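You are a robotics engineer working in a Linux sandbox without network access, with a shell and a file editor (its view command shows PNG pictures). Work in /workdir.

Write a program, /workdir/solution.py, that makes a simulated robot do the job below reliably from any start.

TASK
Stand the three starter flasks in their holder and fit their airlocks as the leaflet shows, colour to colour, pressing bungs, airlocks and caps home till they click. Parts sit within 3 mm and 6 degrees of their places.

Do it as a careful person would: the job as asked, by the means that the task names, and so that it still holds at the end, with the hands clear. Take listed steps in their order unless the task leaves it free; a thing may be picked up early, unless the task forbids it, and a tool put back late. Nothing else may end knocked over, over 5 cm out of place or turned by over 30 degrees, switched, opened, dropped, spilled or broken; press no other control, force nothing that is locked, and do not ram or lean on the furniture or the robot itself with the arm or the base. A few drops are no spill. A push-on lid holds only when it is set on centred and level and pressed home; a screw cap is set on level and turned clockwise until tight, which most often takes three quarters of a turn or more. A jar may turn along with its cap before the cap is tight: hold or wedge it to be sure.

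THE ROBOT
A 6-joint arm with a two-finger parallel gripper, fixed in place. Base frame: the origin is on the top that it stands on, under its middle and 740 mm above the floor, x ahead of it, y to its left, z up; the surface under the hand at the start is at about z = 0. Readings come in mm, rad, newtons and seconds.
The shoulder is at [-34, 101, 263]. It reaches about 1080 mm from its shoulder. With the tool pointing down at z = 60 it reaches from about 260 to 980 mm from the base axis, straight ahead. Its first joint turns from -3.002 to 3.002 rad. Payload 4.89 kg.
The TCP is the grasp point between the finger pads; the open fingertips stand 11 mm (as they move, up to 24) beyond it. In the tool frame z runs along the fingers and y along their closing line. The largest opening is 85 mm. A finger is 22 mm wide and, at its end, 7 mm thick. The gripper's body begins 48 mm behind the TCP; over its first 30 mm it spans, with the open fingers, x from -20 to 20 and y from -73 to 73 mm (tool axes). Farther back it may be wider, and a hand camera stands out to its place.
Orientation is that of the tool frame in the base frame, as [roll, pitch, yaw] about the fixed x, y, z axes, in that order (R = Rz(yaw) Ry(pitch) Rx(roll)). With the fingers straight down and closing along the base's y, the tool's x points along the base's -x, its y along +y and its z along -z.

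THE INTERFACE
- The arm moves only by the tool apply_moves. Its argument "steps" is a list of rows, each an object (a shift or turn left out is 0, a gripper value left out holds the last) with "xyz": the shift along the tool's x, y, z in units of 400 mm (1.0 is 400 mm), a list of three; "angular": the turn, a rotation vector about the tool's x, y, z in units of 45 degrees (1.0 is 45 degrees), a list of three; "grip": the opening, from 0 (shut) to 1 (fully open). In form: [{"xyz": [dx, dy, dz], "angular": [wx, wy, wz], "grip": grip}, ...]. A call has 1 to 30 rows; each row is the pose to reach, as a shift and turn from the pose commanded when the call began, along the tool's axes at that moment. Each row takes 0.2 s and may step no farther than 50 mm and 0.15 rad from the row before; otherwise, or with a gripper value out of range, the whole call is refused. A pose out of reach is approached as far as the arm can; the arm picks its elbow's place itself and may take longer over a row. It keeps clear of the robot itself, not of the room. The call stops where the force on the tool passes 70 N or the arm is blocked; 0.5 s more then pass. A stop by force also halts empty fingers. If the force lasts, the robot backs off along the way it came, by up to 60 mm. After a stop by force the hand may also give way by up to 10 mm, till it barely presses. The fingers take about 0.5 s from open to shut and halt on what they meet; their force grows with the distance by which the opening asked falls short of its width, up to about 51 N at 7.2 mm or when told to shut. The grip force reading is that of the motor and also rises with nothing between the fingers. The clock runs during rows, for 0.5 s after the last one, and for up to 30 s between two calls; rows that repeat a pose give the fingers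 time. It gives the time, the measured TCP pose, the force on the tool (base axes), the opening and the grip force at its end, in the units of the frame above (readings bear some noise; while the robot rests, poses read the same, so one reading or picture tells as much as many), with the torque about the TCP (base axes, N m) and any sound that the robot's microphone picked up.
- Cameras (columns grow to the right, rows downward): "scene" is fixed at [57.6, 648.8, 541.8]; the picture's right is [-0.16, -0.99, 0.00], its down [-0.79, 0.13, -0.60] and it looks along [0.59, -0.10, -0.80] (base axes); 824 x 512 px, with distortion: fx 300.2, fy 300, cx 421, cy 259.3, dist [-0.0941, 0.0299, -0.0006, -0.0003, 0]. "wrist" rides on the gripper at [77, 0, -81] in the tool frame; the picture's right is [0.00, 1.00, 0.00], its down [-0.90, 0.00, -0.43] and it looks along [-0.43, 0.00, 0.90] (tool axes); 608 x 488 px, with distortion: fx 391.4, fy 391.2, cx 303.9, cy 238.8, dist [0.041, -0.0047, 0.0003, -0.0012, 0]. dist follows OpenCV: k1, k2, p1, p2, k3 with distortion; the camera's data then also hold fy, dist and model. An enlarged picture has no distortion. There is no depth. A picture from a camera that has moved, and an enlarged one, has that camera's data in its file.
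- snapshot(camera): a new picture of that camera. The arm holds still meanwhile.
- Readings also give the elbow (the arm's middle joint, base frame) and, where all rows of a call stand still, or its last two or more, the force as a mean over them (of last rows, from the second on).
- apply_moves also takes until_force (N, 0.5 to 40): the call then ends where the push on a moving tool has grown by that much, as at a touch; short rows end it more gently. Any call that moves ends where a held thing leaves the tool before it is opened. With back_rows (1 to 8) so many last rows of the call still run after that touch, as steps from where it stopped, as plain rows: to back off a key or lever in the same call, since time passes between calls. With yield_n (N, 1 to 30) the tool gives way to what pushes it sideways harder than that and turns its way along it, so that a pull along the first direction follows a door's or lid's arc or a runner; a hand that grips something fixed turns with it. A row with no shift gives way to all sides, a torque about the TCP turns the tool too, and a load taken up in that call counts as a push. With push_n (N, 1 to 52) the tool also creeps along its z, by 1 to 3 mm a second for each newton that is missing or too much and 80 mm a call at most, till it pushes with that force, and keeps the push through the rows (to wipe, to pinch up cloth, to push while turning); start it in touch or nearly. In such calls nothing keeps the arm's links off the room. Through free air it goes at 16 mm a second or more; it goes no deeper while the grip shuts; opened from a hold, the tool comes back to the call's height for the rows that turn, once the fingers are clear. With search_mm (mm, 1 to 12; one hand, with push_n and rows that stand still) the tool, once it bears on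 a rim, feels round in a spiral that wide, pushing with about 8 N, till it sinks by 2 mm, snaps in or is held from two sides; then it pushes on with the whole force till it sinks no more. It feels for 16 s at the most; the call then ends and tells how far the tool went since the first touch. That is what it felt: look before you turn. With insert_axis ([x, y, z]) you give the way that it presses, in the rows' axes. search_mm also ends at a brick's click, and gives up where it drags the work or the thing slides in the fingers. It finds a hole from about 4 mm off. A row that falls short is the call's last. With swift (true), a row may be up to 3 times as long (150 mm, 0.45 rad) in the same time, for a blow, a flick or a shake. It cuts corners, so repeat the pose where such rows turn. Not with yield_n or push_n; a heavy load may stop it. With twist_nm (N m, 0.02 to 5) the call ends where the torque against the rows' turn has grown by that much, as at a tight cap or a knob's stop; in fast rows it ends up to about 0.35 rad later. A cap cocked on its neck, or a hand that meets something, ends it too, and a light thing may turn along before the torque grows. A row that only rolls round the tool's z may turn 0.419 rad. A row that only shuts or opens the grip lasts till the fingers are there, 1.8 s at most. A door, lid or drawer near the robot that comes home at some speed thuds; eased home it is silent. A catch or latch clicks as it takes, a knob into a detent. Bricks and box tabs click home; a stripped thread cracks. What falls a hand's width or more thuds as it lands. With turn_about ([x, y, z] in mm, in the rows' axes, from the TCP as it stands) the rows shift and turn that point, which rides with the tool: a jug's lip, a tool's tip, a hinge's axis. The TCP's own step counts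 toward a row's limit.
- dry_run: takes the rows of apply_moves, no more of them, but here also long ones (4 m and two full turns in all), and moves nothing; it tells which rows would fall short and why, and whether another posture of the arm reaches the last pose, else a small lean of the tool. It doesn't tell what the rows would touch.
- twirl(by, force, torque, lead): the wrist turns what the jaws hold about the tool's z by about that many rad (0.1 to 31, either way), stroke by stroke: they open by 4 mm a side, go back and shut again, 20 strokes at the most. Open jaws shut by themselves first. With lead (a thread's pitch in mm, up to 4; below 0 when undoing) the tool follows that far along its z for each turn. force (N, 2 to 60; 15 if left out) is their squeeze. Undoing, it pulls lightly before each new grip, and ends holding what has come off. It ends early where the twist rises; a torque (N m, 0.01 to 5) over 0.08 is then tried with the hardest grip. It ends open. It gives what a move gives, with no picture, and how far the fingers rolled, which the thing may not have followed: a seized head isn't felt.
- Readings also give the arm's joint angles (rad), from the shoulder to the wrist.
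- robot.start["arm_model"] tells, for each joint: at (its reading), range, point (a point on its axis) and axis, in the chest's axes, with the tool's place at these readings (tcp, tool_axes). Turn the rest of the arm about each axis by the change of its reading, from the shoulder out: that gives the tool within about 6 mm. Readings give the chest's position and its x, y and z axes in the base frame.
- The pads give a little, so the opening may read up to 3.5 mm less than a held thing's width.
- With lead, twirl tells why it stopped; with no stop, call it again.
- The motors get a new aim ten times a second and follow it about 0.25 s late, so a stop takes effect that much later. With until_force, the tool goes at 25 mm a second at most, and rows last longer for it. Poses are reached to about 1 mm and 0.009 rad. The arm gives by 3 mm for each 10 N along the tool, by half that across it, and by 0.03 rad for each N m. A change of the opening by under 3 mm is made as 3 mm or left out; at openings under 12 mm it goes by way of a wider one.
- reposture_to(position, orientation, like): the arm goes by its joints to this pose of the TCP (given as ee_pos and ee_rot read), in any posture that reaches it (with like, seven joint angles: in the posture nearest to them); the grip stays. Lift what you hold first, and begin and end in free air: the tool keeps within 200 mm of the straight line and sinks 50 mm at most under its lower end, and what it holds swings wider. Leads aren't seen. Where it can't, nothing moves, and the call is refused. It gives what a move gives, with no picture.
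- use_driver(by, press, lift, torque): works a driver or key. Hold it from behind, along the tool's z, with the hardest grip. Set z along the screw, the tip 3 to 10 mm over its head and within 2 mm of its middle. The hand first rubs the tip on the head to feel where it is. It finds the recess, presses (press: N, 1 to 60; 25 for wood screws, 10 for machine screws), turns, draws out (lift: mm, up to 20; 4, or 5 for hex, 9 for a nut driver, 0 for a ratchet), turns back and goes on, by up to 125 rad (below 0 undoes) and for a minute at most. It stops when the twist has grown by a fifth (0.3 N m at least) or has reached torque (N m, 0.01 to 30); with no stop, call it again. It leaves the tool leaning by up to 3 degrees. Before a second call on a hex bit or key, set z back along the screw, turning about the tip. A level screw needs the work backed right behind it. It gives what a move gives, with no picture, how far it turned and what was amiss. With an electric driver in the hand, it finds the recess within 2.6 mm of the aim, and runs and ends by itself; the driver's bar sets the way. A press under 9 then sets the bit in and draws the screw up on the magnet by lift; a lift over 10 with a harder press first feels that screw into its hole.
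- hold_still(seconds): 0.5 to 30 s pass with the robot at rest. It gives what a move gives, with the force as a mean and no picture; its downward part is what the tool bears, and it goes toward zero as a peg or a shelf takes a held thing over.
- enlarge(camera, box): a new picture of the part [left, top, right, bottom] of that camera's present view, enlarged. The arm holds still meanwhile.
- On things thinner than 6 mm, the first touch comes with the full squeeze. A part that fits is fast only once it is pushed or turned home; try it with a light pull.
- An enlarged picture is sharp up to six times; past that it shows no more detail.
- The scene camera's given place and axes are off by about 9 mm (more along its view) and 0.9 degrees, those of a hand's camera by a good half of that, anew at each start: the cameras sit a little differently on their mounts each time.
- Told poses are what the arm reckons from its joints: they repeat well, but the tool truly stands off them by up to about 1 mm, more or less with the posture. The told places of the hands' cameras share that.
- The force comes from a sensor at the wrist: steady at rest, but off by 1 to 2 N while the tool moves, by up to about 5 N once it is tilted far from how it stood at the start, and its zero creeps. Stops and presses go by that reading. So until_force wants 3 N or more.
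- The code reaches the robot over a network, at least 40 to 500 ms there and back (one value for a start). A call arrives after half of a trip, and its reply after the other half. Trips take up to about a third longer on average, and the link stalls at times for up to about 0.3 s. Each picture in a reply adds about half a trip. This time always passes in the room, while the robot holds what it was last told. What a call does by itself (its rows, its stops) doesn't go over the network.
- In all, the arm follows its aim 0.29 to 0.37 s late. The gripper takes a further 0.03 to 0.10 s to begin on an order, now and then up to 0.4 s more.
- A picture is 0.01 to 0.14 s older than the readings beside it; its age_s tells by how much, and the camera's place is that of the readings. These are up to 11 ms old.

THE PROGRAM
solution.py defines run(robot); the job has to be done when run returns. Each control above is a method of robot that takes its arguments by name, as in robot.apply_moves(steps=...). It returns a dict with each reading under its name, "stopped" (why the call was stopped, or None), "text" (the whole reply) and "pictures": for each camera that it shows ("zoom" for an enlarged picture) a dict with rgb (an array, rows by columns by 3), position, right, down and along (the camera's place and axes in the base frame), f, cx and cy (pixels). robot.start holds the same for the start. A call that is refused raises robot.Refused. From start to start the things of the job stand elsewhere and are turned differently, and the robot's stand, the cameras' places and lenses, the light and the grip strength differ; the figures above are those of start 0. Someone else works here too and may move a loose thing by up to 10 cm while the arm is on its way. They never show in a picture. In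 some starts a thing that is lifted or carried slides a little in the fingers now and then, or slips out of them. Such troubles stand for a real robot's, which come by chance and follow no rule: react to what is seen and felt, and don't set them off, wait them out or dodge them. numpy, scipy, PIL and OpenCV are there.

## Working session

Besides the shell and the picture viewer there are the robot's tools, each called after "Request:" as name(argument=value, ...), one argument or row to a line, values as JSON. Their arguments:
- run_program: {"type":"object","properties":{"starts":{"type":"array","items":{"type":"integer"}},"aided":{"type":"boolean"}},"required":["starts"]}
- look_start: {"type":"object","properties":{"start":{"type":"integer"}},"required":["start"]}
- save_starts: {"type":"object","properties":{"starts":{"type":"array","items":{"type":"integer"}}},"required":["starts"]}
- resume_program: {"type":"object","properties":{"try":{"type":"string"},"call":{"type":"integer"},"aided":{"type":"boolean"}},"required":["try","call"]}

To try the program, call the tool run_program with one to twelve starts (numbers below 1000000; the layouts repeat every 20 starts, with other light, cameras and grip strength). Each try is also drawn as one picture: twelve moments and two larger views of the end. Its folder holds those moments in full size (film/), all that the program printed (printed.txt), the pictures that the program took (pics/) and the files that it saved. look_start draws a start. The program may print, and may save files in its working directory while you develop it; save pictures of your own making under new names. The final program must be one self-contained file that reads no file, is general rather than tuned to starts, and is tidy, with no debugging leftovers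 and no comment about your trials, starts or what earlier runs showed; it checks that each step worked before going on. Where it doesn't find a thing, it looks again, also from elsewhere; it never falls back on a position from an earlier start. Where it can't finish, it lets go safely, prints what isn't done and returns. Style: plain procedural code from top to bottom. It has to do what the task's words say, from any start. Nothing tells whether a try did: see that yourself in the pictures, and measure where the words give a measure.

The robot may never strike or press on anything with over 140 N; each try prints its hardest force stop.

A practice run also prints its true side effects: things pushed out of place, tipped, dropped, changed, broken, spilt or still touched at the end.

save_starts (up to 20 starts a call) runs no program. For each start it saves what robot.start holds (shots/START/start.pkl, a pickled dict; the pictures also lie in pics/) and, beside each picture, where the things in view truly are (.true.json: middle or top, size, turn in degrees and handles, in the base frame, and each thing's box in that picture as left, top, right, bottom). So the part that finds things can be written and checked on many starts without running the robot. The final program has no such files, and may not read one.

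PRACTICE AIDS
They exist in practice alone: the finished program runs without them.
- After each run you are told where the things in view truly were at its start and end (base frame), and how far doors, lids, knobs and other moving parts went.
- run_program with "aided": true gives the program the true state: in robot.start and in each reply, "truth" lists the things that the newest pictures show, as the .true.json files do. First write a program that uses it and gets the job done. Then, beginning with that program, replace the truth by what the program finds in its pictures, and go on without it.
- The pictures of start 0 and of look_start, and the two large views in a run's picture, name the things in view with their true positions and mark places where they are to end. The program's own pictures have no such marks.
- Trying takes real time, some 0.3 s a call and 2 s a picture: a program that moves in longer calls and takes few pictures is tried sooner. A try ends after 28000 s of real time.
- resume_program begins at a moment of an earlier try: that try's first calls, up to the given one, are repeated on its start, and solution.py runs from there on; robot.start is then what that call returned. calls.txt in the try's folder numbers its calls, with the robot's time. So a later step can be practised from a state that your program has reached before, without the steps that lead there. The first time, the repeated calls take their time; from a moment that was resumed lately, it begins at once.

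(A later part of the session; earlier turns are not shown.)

Request:
run_program(
  starts=[80,81,83,84,86,89,90,92,93,95,97,99],
  aided=true,
)

```text
start 80: the program ran to its end; ended at 507 s after 286 calls; force stops 0; side effects: none; picture: runs/062_start80/film.png
truly, at the start (base frame, mm): red taped flask middle [358.0, 443.0, 70.0], turned -66.0 degrees; white airlock bell middle [355.0, 734.0, 21.0], turned -94.0 degrees; yellow taped flask middle [48.0, 235.0, 70.0], turned -85.0 degrees; white airlock bell middle [190.0, 725.0, 21.0], turned 113.0 degrees; blue taped flask middle [355.0, 239.0, 70.0], turned -109.0 degrees; white airlock bell middle [253.0, 834.0, 21.0], turned 175.0 degrees; red bung middle [307.0, 884.0, 16.0], turned -151.0 degrees; red banded airlock middle [29.0, 585.0, 17.0], turned -156.0 degrees; red dust cap middle [117.0, 711.0, 6.0], turned 88.0 degrees; yellow bung middle [126.0, 875.0, 16.0], turned -176.0 degrees; yellow banded airlock middle [68.0, 434.0, 17.0], turned -171.0 degrees; yellow dust cap middle [182.0, 780.0, 6.0], turned -75.0 degrees; blue bung middle [91.0, 615.0, 16.0], turned -131.0 degrees; blue banded airlock middle [197.0, 612.0, 25.0], turned -57.0 degrees; blue dust cap middle [193.0, 852.0, 6.0], turned 75.0 degrees; airlock leaflet middle [-128.0, 454.0, 133.0], turned 93.0 degrees
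truly, at the end (base frame, mm): red taped flask middle [195.0, 382.0, 76.0], turned -61.0 degrees; white airlock bell middle [194.0, 599.0, 185.0], turned -82.0 degrees; yellow taped flask middle [192.0, 494.0, 78.0], turned -31.0 degrees; white airlock bell middle [188.0, 502.0, 187.0], turned 111.0 degrees; blue taped flask middle [193.0, 598.0, 76.0], turned -57.0 degrees; white airlock bell middle [196.0, 381.0, 185.0], turned 158.0 degrees; red bung middle [195.0, 382.0, 142.0], turned -61.0 degrees; red banded airlock middle [195.0, 382.0, 177.0], turned 30.0 degrees; red dust cap middle [195.0, 382.0, 221.0], turned 116.0 degrees; yellow bung middle [189.0, 498.0, 144.0], turned 168.0 degrees; yellow banded airlock middle [187.0, 500.0, 179.0], turned -28.0 degrees; yellow dust cap middle [185.0, 503.0, 223.0], turned -98.0 degrees; blue bung middle [193.0, 598.0, 142.0], turned -135.0 degrees; blue banded airlock middle [193.0, 598.0, 177.0], turned -55.0 degrees; blue dust cap middle [193.0, 598.0, 221.0], turned 68.0 degrees
END red tilt 0 [6.0, 146.0] centre in holder [ 0.3 -1.9 76. ] est [-0.6 -1.9 76. ]
END yellow tilt 4 [4.0, 153.0] centre in holder [ 4.3  1.1 78. ] est [ 3.5  1.1 78.3]
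END blue tilt 0 [6.0, 146.0] centre in holder [ 0.3  0.  76. ] est [-0.5 -0.1 76.1]
cpu 50
All three flasks stand in the holder with their airlocks fitted.

start 81: the program ran to its end; ended at 472 s after 280 calls; force stops 0; side effects: none; picture: runs/062_start81/film.png
truly, at the start (base frame, mm): red taped flask middle [1093.0, -148.0, 70.0], turned -129.0 degrees; white airlock bell middle [798.0, -151.0, 21.0], turned -102.0 degrees; yellow taped flask middle [945.0, -374.0, 70.0], turned -95.0 degrees; white airlock bell middle [573.0, -144.0, 21.0], turned -166.0 degrees; blue taped flask middle [771.0, -21.0, 70.0], turned 78.0 degrees; white airlock bell middle [709.0, -391.0, 21.0], turned 94.0 degrees; red bung middle [398.0, -164.0, 16.0], turned -30.0 degrees; red banded airlock middle [497.0, -213.0, 17.0], turned 162.0 degrees; red dust cap middle [397.0, -265.0, 6.0], turned 17.0 degrees; yellow bung middle [648.0, -366.0, 16.0], turned -7.0 degrees; yellow banded airlock middle [805.0, -349.0, 22.0], turned -48.0 degrees; yellow dust cap middle [654.0, -120.0, 6.0], turned 107.0 degrees; blue bung middle [547.0, -526.0, 16.0], turned -122.0 degrees; blue banded airlock middle [521.0, -318.0, 17.0], turned 95.0 degrees; blue dust cap middle [407.0, -347.0, 6.0], turned 23.0 degrees
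truly, at the end (base frame, mm): red taped flask middle [867.0, -255.0, 76.0], turned -74.0 degrees; white airlock bell middle [653.0, -257.0, 185.0], turned -102.0 degrees; yellow taped flask middle [757.0, -259.0, 78.0], turned 149.0 degrees; white airlock bell middle [752.0, -264.0, 187.0], turned -171.0 degrees; blue taped flask middle [652.0, -257.0, 76.0], turned 53.0 degrees; white airlock bell middle [868.0, -255.0, 185.0], turned 119.0 degrees; red bung middle [867.0, -255.0, 142.0], turned -8.0 degrees; red banded airlock middle [867.0, -255.0, 177.0], turned 107.0 degrees; red dust cap middle [867.0, -255.0, 221.0], turned 47.0 degrees; yellow bung middle [753.0, -263.0, 144.0], turned 3.0 degrees; yellow banded airlock middle [751.0, -264.0, 179.0], turned 90.0 degrees; yellow dust cap middle [748.0, -267.0, 223.0], turned 100.0 degrees; blue bung middle [652.0, -257.0, 142.0], turned -100.0 degrees; blue banded airlock middle [652.0, -257.0, 177.0], turned 128.0 degrees; blue dust cap middle [652.0, -257.0, 221.0], turned 45.0 degrees
END red tilt 0 [6.0, 146.0] centre in holder [ 1.8 -2.1 76. ] est [-0.8 -1.1 75.9]
END yellow tilt 4 [5.0, 152.0] centre in holder [ 3.8  1.9 78. ] est [ 2.4  2.8 78.6]
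END blue tilt 0 [6.0, 146.0] centre in holder [ 0.8 -0.1 76. ] est [-0.8  0.6 75.9]
cpu 49
All three flasks stand in the holder with their airlocks fitted.

start 83: the program ran to its end; ended at 479 s after 298 calls; force stops 0; side effects: none; picture: runs/062_start83/film.png
truly, at the start (base frame, mm): red taped flask middle [322.0, 475.0, 70.0], turned -90.0 degrees; white airlock bell middle [324.0, 753.0, 21.0], turned 43.0 degrees; yellow taped flask middle [42.0, 406.0, 70.0], turned 128.0 degrees; white airlock bell middle [95.0, 698.0, 21.0], turned 109.0 degrees; blue taped flask middle [75.0, 220.0, 70.0], turned -52.0 degrees; white airlock bell middle [342.0, 707.0, 21.0], turned -31.0 degrees; red bung middle [134.0, 807.0, 16.0], turned -111.0 degrees; red banded airlock middle [-160.0, 856.0, 17.0], turned 125.0 degrees; red dust cap middle [84.0, 532.0, 6.0], turned 19.0 degrees; yellow bung middle [237.0, 810.0, 16.0], turned 20.0 degrees; yellow banded airlock middle [-12.0, 570.0, 17.0], turned 172.0 degrees; yellow dust cap middle [368.0, 625.0, 6.0], turned 26.0 degrees; blue bung middle [149.0, 720.0, 16.0], turned -104.0 degrees; blue banded airlock middle [193.0, 609.0, 25.0], turned -94.0 degrees; blue dust cap middle [110.0, 879.0, 6.0], turned 166.0 degrees; airlock leaflet middle [-141.0, 490.0, 133.0], turned 90.0 degrees
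truly, at the end (base frame, mm): red taped flask middle [195.0, 383.0, 76.0], turned -86.0 degrees; white airlock bell middle [193.0, 599.0, 185.0], turned 37.0 degrees; yellow taped flask middle [191.0, 494.0, 78.0], turned 126.0 degrees; white airlock bell middle [195.0, 384.0, 185.0], turned 111.0 degrees; blue taped flask middle [193.0, 598.0, 76.0], turned 12.0 degrees; white airlock bell middle [185.0, 502.0, 187.0], turned -28.0 degrees; red bung middle [195.0, 383.0, 142.0], turned -135.0 degrees; red banded airlock middle [195.0, 383.0, 177.0], turned 39.0 degrees; red dust cap middle [195.0, 383.0, 221.0], turned -11.0 degrees; yellow bung middle [188.0, 497.0, 144.0], turned 13.0 degrees; yellow banded airlock middle [186.0, 499.0, 179.0], turned -40.0 degrees; yellow dust cap middle [183.0, 502.0, 223.0], turned 33.0 degrees; blue bung middle [193.0, 598.0, 142.0], turned -113.0 degrees; blue banded airlock middle [193.0, 598.0, 177.0], turned -16.0 degrees; blue dust cap middle [193.0, 598.0, 221.0], turned 151.0 degrees
END red tilt 0 [6.0, 146.0] centre in holder [ 0.3 -1.6 76. ] est [ 0.  -2.3 75.6]
END yellow tilt 4 [5.0, 152.0] centre in holder [ 3.3  2.4 78. ] est [ 2.9  2.  77.7]
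END blue tilt 0 [6.0, 146.0] centre in holder [-0.7  0.3 76. ] est [-0.7  0.2 76. ]
cpu 48
All three flasks stand in the holder with their airlocks fitted.

start 84: the program ran to its end; ended at 541 s after 324 calls; force stops 0; side effects: none; picture: runs/062_start84/film.png
truly, at the start (base frame, mm): red taped flask middle [1006.0, -309.0, 70.0], turned -111.0 degrees; white airlock bell middle [372.0, -313.0, 21.0], turned -36.0 degrees; yellow taped flask middle [838.0, -378.0, 70.0], turned -21.0 degrees; white airlock bell middle [405.0, -500.0, 21.0], turned 10.0 degrees; blue taped flask middle [1009.0, -155.0, 70.0], turned -78.0 degrees; white airlock bell middle [573.0, -280.0, 21.0], turned -109.0 degrees; red bung middle [526.0, -82.0, 16.0], turned 104.0 degrees; red banded airlock middle [471.0, -206.0, 17.0], turned 95.0 degrees; red dust cap middle [479.0, -286.0, 6.0], turned 59.0 degrees; yellow bung middle [733.0, -380.0, 16.0], turned -132.0 degrees; yellow banded airlock middle [659.0, -248.0, 25.0], turned -127.0 degrees; yellow dust cap middle [635.0, -88.0, 6.0], turned 29.0 degrees; blue bung middle [724.0, -70.0, 16.0], turned -85.0 degrees; blue banded airlock middle [448.0, -367.0, 17.0], turned -107.0 degrees; blue dust cap middle [391.0, -573.0, 6.0], turned 86.0 degrees; airlock stand middle [455.0, -422.0, 18.0], turned -180.0 degrees
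truly, at the end (base frame, mm): red taped flask middle [867.0, -256.0, 76.0], turned -171.0 degrees; white airlock bell middle [652.0, -259.0, 185.0], turned 0.0 degrees; yellow taped flask middle [756.0, -259.0, 78.0], turned -31.0 degrees; white airlock bell middle [869.0, -257.0, 185.0], turned 45.0 degrees; blue taped flask middle [652.0, -258.0, 76.0], turned 167.0 degrees; white airlock bell middle [750.0, -264.0, 187.0], turned -131.0 degrees; red bung middle [867.0, -256.0, 142.0], turned 105.0 degrees; red banded airlock middle [867.0, -256.0, 177.0], turned 115.0 degrees; red dust cap middle [867.0, -256.0, 221.0], turned 82.0 degrees; yellow bung middle [752.0, -262.0, 144.0], turned -123.0 degrees; yellow banded airlock middle [750.0, -264.0, 179.0], turned 97.0 degrees; yellow dust cap middle [748.0, -266.0, 223.0], turned 22.0 degrees; blue bung middle [652.0, -258.0, 142.0], turned -99.0 degrees; blue banded airlock middle [652.0, -258.0, 177.0], turned 173.0 degrees; blue dust cap middle [652.0, -258.0, 221.0], turned 108.0 degrees
blue airlock: the fingers met something
blue airlock: the fingers met something
END red tilt 0 [6.0, 146.0] centre in holder [ 0.6 -0.9 76. ] est [ 1.7 -1.  76.6]
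END yellow tilt 4 [4.0, 152.0] centre in holder [ 3.6  2.1 78. ] est [ 3.9  1.6 78.8]
END blue tilt 0 [6.0, 146.0] centre in holder [-0.4  1.1 76. ] est [ 0.4  0.8 76.1]
cpu 56
All three flasks stand in the holder with their airlocks fitted.

start 86: the program ran to its end; ended at 465 s after 286 calls; force stops 0; side effects: none; picture: runs/062_start86/film.png
truly, at the start (base frame, mm): red taped flask middle [333.0, 206.0, 70.0], turned 11.0 degrees; white airlock bell middle [-22.0, 423.0, 21.0], turned -48.0 degrees; yellow taped flask middle [24.0, 334.0, 70.0], turned 62.0 degrees; white airlock bell middle [192.0, 873.0, 21.0], turned 149.0 degrees; blue taped flask middle [287.0, 358.0, 70.0], turned -100.0 degrees; white airlock bell middle [35.0, 720.0, 21.0], turned 130.0 degrees; red bung middle [204.0, 798.0, 16.0], turned -149.0 degrees; red banded airlock middle [125.0, 655.0, 26.0], turned -53.0 degrees; red dust cap middle [293.0, 503.0, 6.0], turned -152.0 degrees; yellow bung middle [327.0, 653.0, 16.0], turned 158.0 degrees; yellow banded airlock middle [30.0, 650.0, 17.0], turned 78.0 degrees; yellow dust cap middle [7.0, 558.0, 6.0], turned 113.0 degrees; blue bung middle [90.0, 796.0, 16.0], turned 156.0 degrees; blue banded airlock middle [-49.0, 657.0, 17.0], turned -154.0 degrees; blue dust cap middle [-98.0, 870.0, 6.0], turned 167.0 degrees; airlock leaflet middle [-193.0, 525.0, 133.0], turned 90.0 degrees
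truly, at the end (base frame, mm): red taped flask middle [144.0, 431.0, 76.0], turned 54.0 degrees; white airlock bell middle [134.0, 550.0, 187.0], turned -61.0 degrees; yellow taped flask middle [141.0, 543.0, 78.0], turned 104.0 degrees; white airlock bell middle [143.0, 649.0, 185.0], turned 148.0 degrees; blue taped flask middle [143.0, 648.0, 76.0], turned -79.0 degrees; white airlock bell middle [144.0, 432.0, 185.0], turned 130.0 degrees; red bung middle [144.0, 431.0, 142.0], turned -157.0 degrees; red banded airlock middle [144.0, 431.0, 177.0], turned 3.0 degrees; red dust cap middle [144.0, 431.0, 221.0], turned -145.0 degrees; yellow bung middle [137.0, 547.0, 144.0], turned 173.0 degrees; yellow banded airlock middle [135.0, 549.0, 179.0], turned -126.0 degrees; yellow dust cap middle [133.0, 551.0, 223.0], turned 120.0 degrees; blue bung middle [143.0, 648.0, 142.0], turned 146.0 degrees; blue banded airlock middle [143.0, 648.0, 177.0], turned -18.0 degrees; blue dust cap middle [143.0, 648.0, 221.0], turned 144.0 degrees
END red tilt 0 [6.0, 146.0] centre in holder [-0.2 -0.2 76. ] est [-0.8 -0.8 76.1]
END yellow tilt 5 [4.0, 153.0] centre in holder [ 3.8  2.8 78. ] est [ 2.5  2.1 78.6]
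END blue tilt 0 [6.0, 146.0] centre in holder [ 0.8  0.8 76. ] est [ 0.1 -0.9 75.8]
cpu 57
All three flasks stand in the holder with their airlocks fitted.

start 89: the program ran to its end; ended at 455 s after 286 calls; force stops 0; side effects: none; picture: runs/062_start89/film.png
truly, at the start (base frame, mm): red taped flask middle [904.0, -85.0, 70.0], turned -175.0 degrees; white airlock bell middle [525.0, -476.0, 21.0], turned -167.0 degrees; yellow taped flask middle [1037.0, -117.0, 70.0], turned 100.0 degrees; white airlock bell middle [748.0, -169.0, 21.0], turned -38.0 degrees; blue taped flask middle [1069.0, -354.0, 70.0], turned -149.0 degrees; white airlock bell middle [501.0, -253.0, 21.0], turned -67.0 degrees; red bung middle [653.0, -303.0, 16.0], turned 33.0 degrees; red banded airlock middle [484.0, -562.0, 17.0], turned -3.0 degrees; red dust cap middle [665.0, -598.0, 6.0], turned -126.0 degrees; yellow bung middle [699.0, -95.0, 16.0], turned 103.0 degrees; yellow banded airlock middle [717.0, -383.0, 17.0], turned -153.0 degrees; yellow dust cap middle [847.0, -357.0, 6.0], turned 3.0 degrees; blue bung middle [552.0, -53.0, 16.0], turned -100.0 degrees; blue banded airlock middle [924.0, -418.0, 17.0], turned 167.0 degrees; blue dust cap middle [555.0, -344.0, 6.0], turned 172.0 degrees; grain hopper middle [315.0, -322.0, 50.0], turned -90.0 degrees
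truly, at the end (base frame, mm): red taped flask middle [967.0, -256.0, 76.0], turned -73.0 degrees; white airlock bell middle [850.0, -267.0, 187.0], turned -141.0 degrees; yellow taped flask middle [857.0, -259.0, 78.0], turned 36.0 degrees; white airlock bell middle [751.0, -258.0, 185.0], turned -54.0 degrees; blue taped flask middle [752.0, -258.0, 76.0], turned -54.0 degrees; white airlock bell middle [967.0, -257.0, 185.0], turned -22.0 degrees; red bung middle [967.0, -256.0, 142.0], turned -63.0 degrees; red banded airlock middle [967.0, -256.0, 177.0], turned 135.0 degrees; red dust cap middle [967.0, -256.0, 221.0], turned -73.0 degrees; yellow bung middle [853.0, -263.0, 144.0], turned 98.0 degrees; yellow banded airlock middle [851.0, -265.0, 179.0], turned 121.0 degrees; yellow dust cap middle [849.0, -268.0, 223.0], turned 18.0 degrees; blue bung middle [752.0, -258.0, 142.0], turned -112.0 degrees; blue banded airlock middle [752.0, -258.0, 177.0], turned 130.0 degrees; blue dust cap middle [752.0, -258.0, 221.0], turned -172.0 degrees
END red tilt 0 [6.0, 146.0] centre in holder [ 0.1 -0.9 76. ] est [ 1.3 -1.2 75.2]
END yellow tilt 4 [5.0, 152.0] centre in holder [ 2.2  2.1 78. ] est [ 3.2  2.5 77.8]
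END blue tilt 0 [6.0, 146.0] centre in holder [-0.8  1.1 76. ] est [ 0.5  0.8 75.9]
cpu 49
All three flasks stand in the holder with their airlocks fitted.

start 90: the program ran to its end; ended at 465 s after 301 calls; force stops 0; side effects: none; picture: runs/062_start90/film.png
truly, at the start (base frame, mm): red taped flask middle [304.0, 443.0, 70.0], turned 93.0 degrees; white airlock bell middle [-56.0, 524.0, 21.0], turned 15.0 degrees; yellow taped flask middle [12.0, 327.0, 70.0], turned -66.0 degrees; white airlock bell middle [258.0, 526.0, 21.0], turned 175.0 degrees; blue taped flask middle [134.0, 177.0, 70.0], turned -128.0 degrees; white airlock bell middle [202.0, 786.0, 21.0], turned 157.0 degrees; red bung middle [105.0, 769.0, 16.0], turned -169.0 degrees; red banded airlock middle [-27.0, 973.0, 17.0], turned 84.0 degrees; red dust cap middle [-21.0, 625.0, 6.0], turned -84.0 degrees; yellow bung middle [313.0, 661.0, 16.0], turned -79.0 degrees; yellow banded airlock middle [2.0, 537.0, 17.0], turned -3.0 degrees; yellow dust cap middle [408.0, 827.0, 6.0], turned -82.0 degrees; blue bung middle [64.0, 659.0, 16.0], turned 140.0 degrees; blue banded airlock middle [308.0, 764.0, 17.0], turned -62.0 degrees; blue dust cap middle [234.0, 907.0, 6.0], turned 92.0 degrees; airlock leaflet middle [-191.0, 473.0, 133.0], turned 88.0 degrees
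truly, at the end (base frame, mm): red taped flask middle [143.0, 431.0, 76.0], turned 105.0 degrees; white airlock bell middle [143.0, 430.0, 185.0], turned -16.0 degrees; yellow taped flask middle [141.0, 544.0, 78.0], turned -31.0 degrees; white airlock bell middle [137.0, 550.0, 187.0], turned -177.0 degrees; blue taped flask middle [143.0, 648.0, 76.0], turned 168.0 degrees; white airlock bell middle [143.0, 648.0, 185.0], turned 150.0 degrees; red bung middle [143.0, 431.0, 142.0], turned 177.0 degrees; red banded airlock middle [143.0, 431.0, 177.0], turned -14.0 degrees; red dust cap middle [143.0, 431.0, 221.0], turned -130.0 degrees; yellow bung middle [138.0, 548.0, 144.0], turned -64.0 degrees; yellow banded airlock middle [137.0, 550.0, 179.0], turned 6.0 degrees; yellow dust cap middle [135.0, 552.0, 223.0], turned -72.0 degrees; blue bung middle [143.0, 648.0, 142.0], turned 132.0 degrees; blue banded airlock middle [143.0, 648.0, 177.0], turned 15.0 degrees; blue dust cap middle [143.0, 648.0, 221.0], turned 122.0 degrees; airlock leaflet middle [-191.0, 473.0, 133.0], turned 88.0 degrees
yellow cap: the fingers did not take it
END red tilt 0 [6.0, 146.0] centre in holder [-0.4 -0.6 76. ] est [-1.8 -0.6 76.1]
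END yellow tilt 4 [4.0, 152.0] centre in holder [ 4.6  2.  78. ] est [ 3.   1.1 78.5]
END blue tilt 0 [6.0, 146.0] centre in holder [ 0.6  0.4 76. ] est [-0.9 -0.2 75.9]
cpu 46
All three flasks stand in the holder with their airlocks fitted.

start 92: the program ran to its end; ended at 596 s after 305 calls; force stops 0; side effects: none; picture: runs/062_start92/film.png
truly, at the start (base frame, mm): red taped flask middle [379.0, -129.0, 70.0], turned -18.0 degrees; white airlock bell middle [247.0, -755.0, 21.0], turned 67.0 degrees; yellow taped flask middle [390.0, -364.0, 70.0], turned -9.0 degrees; white airlock bell middle [556.0, -692.0, 21.0], turned 112.0 degrees; blue taped flask middle [109.0, -275.0, 70.0], turned 77.0 degrees; white airlock bell middle [361.0, -470.0, 21.0], turned 0.0 degrees; red bung middle [501.0, -645.0, 16.0], turned 103.0 degrees; red banded airlock middle [215.0, -704.0, 17.0], turned -89.0 degrees; red dust cap middle [374.0, -264.0, 6.0], turned -159.0 degrees; yellow bung middle [218.0, -599.0, 16.0], turned -172.0 degrees; yellow banded airlock middle [415.0, -496.0, 17.0], turned -34.0 degrees; yellow dust cap middle [298.0, -605.0, 6.0], turned -103.0 degrees; blue bung middle [94.0, -720.0, 16.0], turned 92.0 degrees; blue banded airlock middle [328.0, -710.0, 17.0], turned -108.0 degrees; blue dust cap middle [113.0, -420.0, 6.0], turned 2.0 degrees; airlock leaflet middle [592.0, -291.0, 133.0], turned -88.0 degrees
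truly, at the end (base frame, mm): red taped flask middle [258.0, -232.0, 76.0], turned -5.0 degrees; white airlock bell middle [266.0, -349.0, 187.0], turned 79.0 degrees; yellow taped flask middle [259.0, -343.0, 78.0], turned -32.0 degrees; white airlock bell middle [257.0, -447.0, 185.0], turned 90.0 degrees; blue taped flask middle [257.0, -448.0, 76.0], turned 123.0 degrees; white airlock bell middle [257.0, -233.0, 185.0], turned 9.0 degrees; red bung middle [258.0, -232.0, 142.0], turned 89.0 degrees; red banded airlock middle [258.0, -232.0, 177.0], turned 8.0 degrees; red dust cap middle [258.0, -232.0, 221.0], turned -166.0 degrees; yellow bung middle [263.0, -347.0, 144.0], turned -160.0 degrees; yellow banded airlock middle [265.0, -349.0, 179.0], turned -155.0 degrees; yellow dust cap middle [268.0, -351.0, 223.0], turned -115.0 degrees; blue bung middle [257.0, -448.0, 142.0], turned 104.0 degrees; blue banded airlock middle [257.0, -448.0, 177.0], turned -113.0 degrees; blue dust cap middle [257.0, -448.0, 221.0], turned 1.0 degrees; airlock leaflet middle [592.0, -291.0, 133.0], turned -88.0 degrees
blue bung: the fingers did not take it
yellow cap: it slipped from the fingers
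END red tilt 0 [6.0, 146.0] centre in holder [-0.6  0.3 76. ] est [-0.   0.1 76. ]
END yellow tilt 4 [5.0, 152.0] centre in holder [ 2.4  1.4 78. ] est [ 2.8  1.5 78.6]
END blue tilt 0 [6.0, 146.0] centre in holder [-0.6 -0.6 76. ] est [-0.1 -0.5 76. ]
cpu 51
All three flasks stand in the holder with their airlocks fitted.

start 93: the program ran to its end; ended at 494 s after 282 calls; force stops 0; side effects: none; picture: runs/062_start93/film.png
truly, at the start (base frame, mm): red taped flask middle [454.0, -373.0, 70.0], turned 126.0 degrees; white airlock bell middle [853.0, -164.0, 21.0], turned 16.0 degrees; yellow taped flask middle [347.0, -58.0, 70.0], turned 53.0 degrees; white airlock bell middle [583.0, -59.0, 21.0], turned -167.0 degrees; blue taped flask middle [249.0, -245.0, 70.0], turned -23.0 degrees; white airlock bell middle [861.0, -274.0, 21.0], turned 100.0 degrees; red bung middle [680.0, -389.0, 16.0], turned 139.0 degrees; red banded airlock middle [658.0, -45.0, 17.0], turned -41.0 degrees; red dust cap middle [663.0, -299.0, 6.0], turned -72.0 degrees; yellow bung middle [824.0, -409.0, 16.0], turned 103.0 degrees; yellow banded airlock middle [691.0, -133.0, 17.0], turned 74.0 degrees; yellow dust cap middle [779.0, -340.0, 6.0], turned 35.0 degrees; blue bung middle [728.0, -211.0, 16.0], turned -170.0 degrees; blue banded airlock middle [806.0, -90.0, 17.0], turned 172.0 degrees; blue dust cap middle [841.0, 59.0, 6.0], turned -59.0 degrees; airlock leaflet middle [487.0, 129.0, 133.0], turned -4.0 degrees
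truly, at the end (base frame, mm): red taped flask middle [382.0, -193.0, 76.0], turned 132.0 degrees; white airlock bell middle [500.0, -187.0, 188.0], turned -2.0 degrees; yellow taped flask middle [494.0, -192.0, 79.0], turned -14.0 degrees; white airlock bell middle [383.0, -194.0, 185.0], turned 56.0 degrees; blue taped flask middle [598.0, -193.0, 76.0], turned 57.0 degrees; white airlock bell middle [598.0, -193.0, 185.0], turned 90.0 degrees; red bung middle [382.0, -193.0, 142.0], turned -177.0 degrees; red banded airlock middle [382.0, -193.0, 177.0], turned -142.0 degrees; red dust cap middle [382.0, -193.0, 221.0], turned -64.0 degrees; yellow bung middle [498.0, -188.0, 144.0], turned 102.0 degrees; yellow banded airlock middle [501.0, -187.0, 179.0], turned -103.0 degrees; yellow dust cap middle [504.0, -185.0, 223.0], turned 35.0 degrees; blue bung middle [598.0, -193.0, 142.0], turned -174.0 degrees; blue banded airlock middle [598.0, -193.0, 177.0], turned -133.0 degrees; blue dust cap middle [598.0, -193.0, 221.0], turned -89.0 degrees
END red tilt 0 [6.0, 146.0] centre in holder [ 0.1  0.5 76. ] est [-0.3 -0.6 75. ]
END yellow tilt 5 [4.0, 153.0] centre in holder [ 4.1  1.4 79. ] est [ 4.   0.3 78.4]
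END blue tilt 0 [6.0, 146.0] centre in holder [ 0.1  0.3 76. ] est [ 0.4 -1.  75.3]
cpu 49
All three flasks stand in the holder with their airlocks fitted.

start 95: the program ran to its end; ended at 521 s after 284 calls; force stops 0; side effects: none; picture: runs/062_start95/film.png
truly, at the start (base frame, mm): red taped flask middle [447.0, 385.0, 70.0], turned -64.0 degrees; white airlock bell middle [138.0, 962.0, 21.0], turned 99.0 degrees; yellow taped flask middle [118.0, 437.0, 70.0], turned 105.0 degrees; white airlock bell middle [333.0, 545.0, 21.0], turned -144.0 degrees; blue taped flask middle [267.0, 169.0, 70.0], turned 116.0 degrees; white airlock bell middle [105.0, 707.0, 21.0], turned -54.0 degrees; red bung middle [185.0, 845.0, 16.0], turned -90.0 degrees; red banded airlock middle [-33.0, 869.0, 17.0], turned -174.0 degrees; red dust cap middle [109.0, 623.0, 6.0], turned -146.0 degrees; yellow bung middle [318.0, 917.0, 16.0], turned 63.0 degrees; yellow banded airlock middle [231.0, 630.0, 25.0], turned 110.0 degrees; yellow dust cap middle [164.0, 778.0, 6.0], turned -161.0 degrees; blue bung middle [124.0, 539.0, 16.0], turned 143.0 degrees; blue banded airlock middle [352.0, 779.0, 17.0], turned 113.0 degrees; blue dust cap middle [446.0, 836.0, 6.0], turned -22.0 degrees; airlock leaflet middle [-76.0, 520.0, 133.0], turned 86.0 degrees
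truly, at the end (base frame, mm): red taped flask middle [244.0, 432.0, 76.0], turned -32.0 degrees; white airlock bell middle [239.0, 555.0, 225.0], turned 82.0 degrees; yellow taped flask middle [242.0, 544.0, 78.0], turned 104.0 degrees; white airlock bell middle [242.0, 647.0, 185.0], turned -135.0 degrees; blue taped flask middle [243.0, 648.0, 76.0], turned -124.0 degrees; white airlock bell middle [105.0, 707.0, 21.0], turned -54.0 degrees; red bung middle [244.0, 432.0, 142.0], turned -113.0 degrees; red banded airlock middle [244.0, 432.0, 177.0], turned 33.0 degrees; red dust cap middle [109.0, 623.0, 6.0], turned -146.0 degrees; yellow bung middle [240.0, 549.0, 144.0], turned 61.0 degrees; yellow banded airlock middle [239.0, 551.0, 179.0], turned -38.0 degrees; yellow dust cap middle [164.0, 778.0, 6.0], turned -161.0 degrees; blue bung middle [243.0, 648.0, 142.0], turned 132.0 degrees; blue banded airlock middle [243.0, 648.0, 177.0], turned 7.0 degrees; blue dust cap middle [446.0, 836.0, 6.0], turned -22.0 degrees
yellow bung: the fingers did not take it
bell: the arm was stopped on its way (stopped in row 7: the held thing left the tool; the commanded pose is now the measured one)
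bell: it did not go in
bell: it did not go in
bell: it did not go in
bell: there is no room to put it down
bell: there is no room to put it down
bell: there is no room to put it down
bell: there is no room to put it down
bell: there is no room to put it down
bell: there is no room to put it down
bell: there is no room to put it down
bell: there is no room to put it down
bell: there is no room to put it down
END red tilt 0 [6.0, 146.0] centre in holder [ 0.9 -0.8 76. ] est [-0.9  0.  75.6]
END yellow tilt 4 [5.0, 152.0] centre in holder [ 4.9  1.4 78. ] est [ 4.2  0.4 78.6]
END blue tilt 0 [6.0, 146.0] centre in holder [ 0.9  0.6 76. ] est [-0.4  1.3 75.7]
cpu 51
Not done: red bell, yellow bell, red cap, yellow cap, blue cap

start 97: the program ran to its end; ended at 426 s after 275 calls; force stops 0; side effects: none; picture: runs/062_start97/film.png
truly, at the start (base frame, mm): red taped flask middle [-6.0, 394.0, 70.0], turned 9.0 degrees; white airlock bell middle [337.0, 773.0, 21.0], turned -2.0 degrees; yellow taped flask middle [129.0, 314.0, 70.0], turned 72.0 degrees; white airlock bell middle [174.0, 932.0, 21.0], turned -174.0 degrees; blue taped flask middle [-34.0, 225.0, 70.0], turned 94.0 degrees; white airlock bell middle [229.0, 754.0, 21.0], turned 131.0 degrees; red bung middle [169.0, 875.0, 16.0], turned 176.0 degrees; red banded airlock middle [58.0, 655.0, 17.0], turned 155.0 degrees; red dust cap middle [-22.0, 587.0, 6.0], turned -170.0 degrees; yellow bung middle [121.0, 803.0, 16.0], turned -29.0 degrees; yellow banded airlock middle [-41.0, 717.0, 17.0], turned 71.0 degrees; yellow dust cap middle [385.0, 655.0, 6.0], turned 56.0 degrees; blue bung middle [232.0, 452.0, 16.0], turned -45.0 degrees; blue banded airlock middle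 [-11.0, 496.0, 17.0], turned -22.0 degrees; blue dust cap middle [-200.0, 897.0, 6.0], turned 19.0 degrees
truly, at the end (base frame, mm): red taped flask middle [144.0, 431.0, 76.0], turned -9.0 degrees; white airlock bell middle [136.0, 550.0, 187.0], turned 12.0 degrees; yellow taped flask middle [141.0, 544.0, 78.0], turned 149.0 degrees; blue taped flask middle [143.0, 648.0, 76.0], turned 12.0 degrees; white airlock bell middle [143.0, 648.0, 185.0], turned 128.0 degrees; red bung middle [144.0, 431.0, 142.0], turned 164.0 degrees; red banded airlock middle [144.0, 431.0, 177.0], turned 46.0 degrees; red dust cap middle [144.0, 431.0, 221.0], turned 153.0 degrees; yellow bung middle [138.0, 548.0, 144.0], turned -37.0 degrees; yellow banded airlock middle [137.0, 550.0, 179.0], turned 7.0 degrees; yellow dust cap middle [134.0, 552.0, 223.0], turned 72.0 degrees; blue bung middle [143.0, 648.0, 142.0], turned -53.0 degrees; blue banded airlock middle [143.0, 648.0, 177.0], turned 150.0 degrees; blue dust cap middle [143.0, 648.0, 221.0], turned 79.0 degrees
END red tilt 0 [6.0, 146.0] centre in holder [-1.2 -0.4 76. ] est [-1.1 -1.  75.7]
END yellow tilt 4 [5.0, 152.0] centre in holder [ 3.8  2.5 78. ] est [ 3.3  0.4 78.4]
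END blue tilt 0 [6.0, 146.0] centre in holder [-0.2  0.4 76. ] est [ 0.2 -0.2 74.9]
cpu 51
All three flasks stand in the holder with their airlocks fitted.

start 99: the program ran to its end; ended at 626 s after 340 calls; force stops 0; side effects: none; picture: runs/062_start99/film.png
truly, at the start (base frame, mm): red taped flask middle [184.0, 307.0, 70.0], turned -8.0 degrees; white airlock bell middle [147.0, 768.0, 21.0], turned -46.0 degrees; yellow taped flask middle [361.0, 371.0, 70.0], turned -40.0 degrees; white airlock bell middle [16.0, 680.0, 21.0], turned -5.0 degrees; blue taped flask middle [56.0, 206.0, 70.0], turned 127.0 degrees; white airlock bell middle [243.0, 776.0, 21.0], turned 59.0 degrees; red bung middle [434.0, 830.0, 16.0], turned 86.0 degrees; red banded airlock middle [263.0, 933.0, 17.0], turned -27.0 degrees; red dust cap middle [381.0, 551.0, 6.0], turned 50.0 degrees; yellow bung middle [328.0, 829.0, 16.0], turned -52.0 degrees; yellow banded airlock middle [107.0, 470.0, 23.0], turned 167.0 degrees; yellow dust cap middle [411.0, 710.0, 6.0], turned 67.0 degrees; blue bung middle [122.0, 925.0, 16.0], turned 131.0 degrees; blue banded airlock middle [204.0, 668.0, 25.0], turned 5.0 degrees; blue dust cap middle [-154.0, 739.0, 6.0], turned -42.0 degrees; airlock leaflet middle [-129.0, 464.0, 133.0], turned 90.0 degrees
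truly, at the end (base frame, mm): red taped flask middle [192.0, 433.0, 76.0], turned 5.0 degrees; white airlock bell middle [187.0, 552.0, 187.0], turned -67.0 degrees; yellow taped flask middle [192.0, 544.0, 78.0], turned -9.0 degrees; white airlock bell middle [192.0, 432.0, 185.0], turned -40.0 degrees; blue taped flask middle [192.0, 648.0, 76.0], turned 31.0 degrees; white airlock bell middle [191.0, 648.0, 185.0], turned 61.0 degrees; red bung middle [192.0, 433.0, 142.0], turned 83.0 degrees; red banded airlock middle [192.0, 433.0, 177.0], turned -51.0 degrees; red dust cap middle [192.0, 433.0, 221.0], turned 57.0 degrees; yellow bung middle [189.0, 548.0, 144.0], turned -52.0 degrees; yellow banded airlock middle [188.0, 551.0, 179.0], turned 34.0 degrees; yellow dust cap middle [186.0, 553.0, 223.0], turned 82.0 degrees; blue bung middle [192.0, 648.0, 142.0], turned 180.0 degrees; blue banded airlock middle [192.0, 648.0, 177.0], turned 130.0 degrees; blue dust cap middle [192.0, 648.0, 221.0], turned -74.0 degrees
yellow airlock: the arm was stopped on its way (stopped in row 5: the held thing left the tool; the commanded pose is now the measured one)
END red tilt 0 [6.0, 146.0] centre in holder [ 1.1  0.2 76. ] est [ 0.4  0.5 75.4]
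END yellow tilt 4 [4.0, 153.0] centre in holder [ 4.1  0.4 78. ] est [ 4.2  0.2 78.5]
END blue tilt 0 [6.0, 146.0] centre in holder [ 0.1  0.6 76. ] est [-0.3  0.7 75.8]
cpu 69
All three flasks stand in the holder with their airlocks fitted.
```

```bash
cd /workdir; grep -n "fit bell" runs/062_start95/full.txt; awk '/== fit bell/{f=1} f' runs/062_start95/full.txt | cut -c1-260 | head -150
```

```text
273:== fit bell blue call 230 t 427.6 cpu 47
290:== fit bell yellow call 244 t 453.0 cpu 48
305:== fit bell yellow call 256 t 471.7 cpu 49
322:== fit bell yellow call 269 t 497.7 cpu 50
329:== fit bell yellow call 274 t 503.6 cpu 50
== fit bell blue call 230 t 427.6 cpu 47
  plan bell: lean -0 lowest 33 cost 0+8 open 39.5 away [ 0.  0. 70.]
    231 t433.0 n18  p [334.6 543.4 126.9] off [ 0.8 -0.5  0. ] F [ 0.2  0.8 -0.4] T [-0.12, 0.01, -0.01] w 40.0  
  look 232: moved 0 [bell est [333.1 544.3  21. ] tilt 0.0 err [ 0.1 -0.7 -0. ] true tilt 0 z [0.0, 42.0]]
    233 t434.9 n2  p [333.2 545.   91.7] off [ 1.1 -0.2  0.2] F [0.3 0.3 0.1] T [-0.03, 0.04, 0.01] w 40.0  
    234 t437.2 n2 {'until_force': 8} p [332.8 544.5  56.8] off [0.8 0.  0.1] F [-0.3  0.2 -0.1] T [-0.01, -0.06, 0.0] w 40.0  
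    235 t438.7 n1  p [333.5 544.   56.9] off [ 1.5 -0.5  0.2] F [-0.3  0.3  0.3] T [-0.03, -0.06, 0.0] w 21.6  
    236 t440.1 n3  p [333.3 544.1 103.1] off [ 1.3 -0.4  0.4] F [ 0.7  0.1 -1. ] T [0.0, 0.09, -0.02] w 21.6 h [332.6 544.5  46.2]  
    237 t443.7 n9  p [248.1 646.7 295.2] off [ 1.7 -0.4 -0.2] F [ 0.5  0.5 -0.3] T [-0.05, 0.06, 0.01] w 21.6 h [247.5 646.9 238.3]  
  load 238: shift [ 0.2 -0.1 -0.4] turn [0.1 0.  0. ] [bell est [247.7 646.3 259.7] tilt 0.3 err [ 0.7 -0.7  0.7] true tilt 0 z [238.0, 280.0]] [blue airlock est [242.4 647.  176.6] tilt 0.1 err [-0.6 -1.  -0.4] true tilt 0 z [130.0, 224.0]]
    239 t446.3 n1  p [241.8 647.9 285.3] off [0.9 0.  0. ] F [0.2 0.7 0.3] T [-0.08, -0.01, 0.0] w 21.6 h [241.4 648.2 228.8]  
    240 t448.8 n3 {'until_force': 4} p [243.  646.3 250.3] off [ 1.3 -0.5  0.2] F [ 0.1  1.  -0.2] T [-0.13, 0.0, 0.01] w 21.6 h [242.6 646.6 193.8]  
    241 t449.8 n1 {'until_force': 4} p [241.9 646.7 249.2] off [ 0.5 -0.6  0.3] F [ 0.5  0.4 -0.4] T [-0.05, 0.05, 0.02] w 21.6 h [241.9 646.6 192.7]  
    242 t451.1 n1  p [242.2 646.9 248.2] off [ 0.8 -0.4 -0.7] F [ 0.6  0.  -0.2] T [0.02, 0.07, 0.02] w 39.3  
    243 t453.0 n5  p [242.4 646.9 319. ] off [ 0.6 -0.6  0.1] F [ 0.8  1.1 -0.4] T [-0.13, 0.1, 0.0] w 39.3  
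  done NO CLICK [bell est [242.4 647.  184.6] tilt 0.1 err [ 0.4  0.  -0.4] true tilt 0 z [164.0, 206.0]]
  plan bell: lean -36 lowest 33 cost 21+9 open 39.5 away [-29.1 -29.1  56.6]
== fit bell yellow call 244 t 453.0 cpu 48
  plan bell: lean -36 lowest 33 cost 21+9 open 39.5 away [-29.1 -29.1  56.6]
    245 t457.4 n11  p [104.6 924.5 115.1] off [ 1.6 -0.2 -0.3] F [-0.5  1.8  0.1] T [-0.18, -0.04, -0.1] w 39.3  
  look 246: moved 0 [bell est [137.3 960.6  21. ] tilt 0.0 err [-0.7 -1.4  0. ] true tilt 0 z [0.0, 42.0]]
    247 t459.3 n2  p [116.8 941.2  87.3] off [ 1.7  0.3 -0.2] F [0.4 1.6 0.2] T [-0.18, 0.07, -0.05] w 39.3  
    248 t461.6 n2 {'until_force': 8} p [130.6 953.5  59. ] off [ 1.5 -0.3 -0. ] F [-0.3  1.4  0.6] T [-0.17, 0.02, -0.07] w 39.3  
    249 t463.0 n1  p [130.6 953.7  59. ] off [ 1.5 -0.1 -0. ] F [-0.6  1.5  0.6] T [-0.16, -0.06, -0.11] w 21.9  
    250 t464.6 n3  p [130.7 953.4 105.1] off [ 1.6 -0.4  0.1] F [ 0.   1.6 -0.1] T [-0.16, 0.02, -0.07] w 21.9 h [137.2 960.3  46.1]  
    251 t466.7 n14  p [208.6 760.1 278. ] off [0. 0. 0.] F [0.9 0.6 0.1] T [-0.07, 0.12, -0.02] w 0.0 h [214.4 758.7 218.5] thud stopped in row 7: the held thing left the tool; the commande
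  RECOVER bell 251 [208.6 760.1 278. ] 0.0
    252 t468.2 n3  p [208.7 759.9 318.1] off [ 0.1 -0.2  0.1] F [1.  0.3 0.2] T [-0.01, 0.15, 0.01] w 0.0  
  SEARCH bell 252
    253 t469.5 n2  p [149.4 759.1 295. ] off [-0.2 -0.2 -0.1] F [0.9 0.8 0.7] T [-0.09, 0.15, -0.02] w 0.0  
    255 t471.7 n4  p [271.6 759.4 236.3] off [ 0.1  0.1 -0.5] F [ 0.5  0.4 -0.2] T [-0.06, 0.05, 0.0] w 0.0  
  plan bell: lean 65 lowest 33 cost 47+28 open 39.5 away [15.1  1.1 68.3]
== fit bell yellow call 256 t 471.7 cpu 49
  plan bell: lean 65 lowest 33 cost 47+28 open 39.5 away [15.1  1.1 68.3]
    257 t478.6 n23  p [436.7 761.9  93.4] off [-0.1 -0.2 -0.5] F [ 0.5  0.  -1.2] T [0.01, 0.13, -0.04] w 40.0  
  look 258: moved 99 [bell est [383.5 759.1  11. ] tilt 90.0 err [ 1.5 -0.9  1. ] true tilt 90 z [0.0, 21.0]]
  plan bell: lean 65 lowest 33 cost 47+28 open 39.5 away [15.1  1.5 68.3]
    259 t480.3 n1  p [430.4 763.5  93.4] off [-0.1 -0.3 -0.5] F [ 0.5  0.1 -0.7] T [-0.01, 0.09, -0.05] w 40.0  
  look 260: moved 0 [bell est [383.5 759.1  11. ] tilt 90.0 err [ 1.5 -0.9  1. ] true tilt 90 z [0.0, 21.0]]
    261 t482.1 n2  p [421.5 763.5  59.5] off [-0.5 -0.2 -0.8] F [-0.3  0.2 -0.7] T [-0.04, -0.01, -0.03] w 40.0  
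    262 t484.4 n2 {'until_force': 8} p [416.  762.4  25.6] off [ 0.1 -0.1 -0.8] F [ 0.5  0.1 -0.9] T [-0.01, 0.11, -0.02] w 40.0  
    263 t485.7 n1  p [416.1 762.3  26.6] off [ 0.2 -0.2  0.2] F [ 1.1 -0.3  0.8] T [0.04, 0.17, -0.07] w 21.9  
    264 t487.2 n3  p [415.5 761.8  72. ] off [-0.4 -0.7 -0.4] F [ 0.2 -0.4 -1.6] T [0.05, 0.12, -0.07] w 21.9 h [362.  756.1  56.5]  
    265 t492.9 n24  p [253.5 551.8 294.9] off [ 0.2 -0.  -0.4] F [ 0.  -0.4 -2.7] T [0.06, 0.33, -0.15] w 21.9 h [239.9 550.3 240.6]  
  load 266: shift [0.4 0.4 1.2] turn [-0.2 -0.1  0.4] [bell est [240.  550.8 260.2] tilt 4.7 err [ 2.  -0.2  0.2] true tilt 175 z [238.0, 283.0]] [yellow airlock est [239.9 549.2 179.1] tilt 4.3 err [ 2.9 -0.8  0.1] true tilt 4 z [131.0, 228.0]]
    267 t494.6 n1  p [251.7 551.6 287.1] off [-0.1 -0.2 -0.1] F [-0.3 -0.5 -2.2] T [0.08, 0.26, -0.18] w 21.9 h [237.6 550.1 231.8]  
    268 t496.2 n3 {'until_force': 4} p [254.3 551.6 281.2] off [0. 0. 0.] F [-0.1  0.6 -0.9] T [0.05, 0.34, -0.13] w 21.9 h [240.1 550.2 225.9]  stopped in row 2: the force on the tool changed by as much a
  RECOVER bell 268 [254.3 551.6 281.2] 21.9
    269 t497.7 n3  p [252.3 554.2 327.2] off [-0.3 -0.3  0.1] F [ 0.4 -0.5 -3. ] T [0.08, 0.39, -0.18] w 21.9 h [238.  552.9 271.9]  
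== fit bell yellow call 269 t 497.7 cpu 50
    270 t498.8 n1  p [253.6 552.  295.9] off [ 0.2 -0.1 -0.4] F [ 0.2 -0.2 -2.1] T [0.05, 0.26, -0.13] w 21.9 h [239.  550.3 240.7]  
  load 271: shift [-0.  -0.1 -0.1] turn [-0.1 -0.1  0.3] [bell est [239.9 551.3 261.2] tilt 4.3 err [ 1.9 -0.7  0.2] true tilt 175 z [239.0, 283.0]] [yellow airlock est [240.4 549.9 179.2] tilt 4.4 err [ 2.4 -1.1  0.2] true tilt 4 z [131.0, 228.0]]
    272 t500.5 n1  p [252.4 552.7 287.5] off [-0.  -0.1  0.2] F [ 0.4 -0.8 -1.5] T [0.09, 0.2, -0.19] w 21.9 h [238.5 551.  232.2]  
    273 t502.1 n3 {'until_force': 4} p [254.1 552.3 280.9] off [0. 0. 0.] F [-0.2 -1.  -2. ] T [0.11, 0.22, -0.23] w 21.9 h [239.9 550.9 225.7]  stopped in row 2: the force on the tool changed by as much a
  RECOVER bell 273 [254.1 552.3 280.9] 21.9
    274 t503.6 n3  p [253.  554.7 326.5] off [ 0.7 -0.5 -0.3] F [ 0.3 -0.8 -2.3] T [0.08, 0.31, -0.22] w 21.9 h [238.8 553.3 271.3]  
== fit bell yellow call 274 t 503.6 cpu 50
    275 t504.7 n1  p [254.1 552.3 295.6] off [ 0.2 -0.5 -0.7] F [-0.1 -0.5 -2.4] T [0.08, 0.25, -0.18] w 21.9 h [239.5 550.7 240.5]  
  load 276: shift [ 0.  -0.  -0.2] turn [-0.1 -0.   0.2] [bell est [240.8 551.8 261.1] tilt 4.5 err [ 1.8 -0.2  0.1] true tilt 175 z [239.0, 284.0]] [yellow airlock est [241.1 550.2 179.3] tilt 4.4 err [ 3.1 -0.8  0.3] true tilt 4 z [131.0, 228.0]]
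    277 t506.4 n1  p [253.2 553.2 287.2] off [ 0.3 -0.1 -0.2] F [ 0.4 -0.4 -2.4] T [0.08, 0.32, -0.15] w 21.9 h [239.1 551.4 232.1]  
    278 t508.0 n3 {'until_force': 4} p [254.9 552.1 281.3] off [0. 0. 0.] F [ 0.1  1.2 -1.9] T [0.05, 0.35, -0.07] w 21.9 h [241.1 550.8 226.1]  stopped in row 2: the force on the tool changed by as much a
  RECOVER bell 278 [254.9 552.1 281.3] 21.9
    279 t509.5 n3  p [253.  554.7 327. ] off [-0.2 -0.5 -0.2] F [ 0.4 -0.7 -2.9] T [0.1, 0.38, -0.21] w 21.9 h [239.2 553.3 271.8]  
== aside bell yellow call 279 t 509.5 cpu 51
  RECOVER bell 279 [253.  554.7 327. ] 21.9
== aside bell yellow call 279 t 509.5 cpu 51
  RECOVER bell 279 [253.  554.7 327. ] 21.9
== aside bell yellow call 279 t 509.5 cpu 51
  RECOVER bell 279 [253.  554.7 327. ] 21.9
== aside bell yellow call 279 t 509.5 cpu 51
  RECOVER bell 279 [253.  554.7 327. ] 21.9
== aside bell yellow call 279 t 509.5 cpu 51
  RECOVER bell 279 [253.  554.7 327. ] 21.9
== aside bell yellow call 279 t 509.5 cpu 51
  RECOVER bell 279 [253.  554.7 327. ] 21.9
== aside bell yellow call 279 t 509.5 cpu 51
  RECOVER bell 279 [253.  554.7 327. ] 21.9
== aside bell yellow call 279 t 509.5 cpu 51
  RECOVER bell 279 [253.  554.7 327. ] 21.9
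== aside bell yellow call 279 t 509.5 cpu 51
  RECOVER bell 279 [253.  554.7 327. ] 21.9
    280 t513.7 n13 {'until_force': 4} p [253.  554.7 260.1] off [0. 0. 0.] F [ 0.1 -0.2 -1.6] T [0.04, 0.34, -0.14] w 21.9 h [239.2 553.3 204.9]  stopped in row 4: the force on the tool changed by as much a
    281 t515.2 n1  p [253.  554.7 260. ] off [ 0.   0.  -0.1] F [-0.4 -0.4 -2.2] T [0.06, 0.24, -0.17] w 70.4  
    282 t517.0 n5  p [314.5 547.6 292.9] off [ 0.  -0.2  0.1] F [-0.3  0.1 -2.9] T [0.03, 0.33, -0.11] w 70.4  
    283 t520.0 n10  p [285.7 561.9 478.6] off [ 0.6 -0.3 -0. ] F [ 0.3 -0.3 -0.1] T [0.05, 0.02, -0.02] w 70.4  
END red tilt 0 [6.0, 146.0] centre in holder [ 0.9 -0.8 76. ] est [-0.9  0.  75.6]
END yellow tilt 4 [5.0, 152.0] centre in holder [ 4.9  1.4 78. ] est [ 4.2  0.4 78.6]
END blue tilt 0 [6.0, 146.0] centre in holder [ 0.9  0.6 76. ] est [-0.4  1.3 75.7]
cpu 51
```

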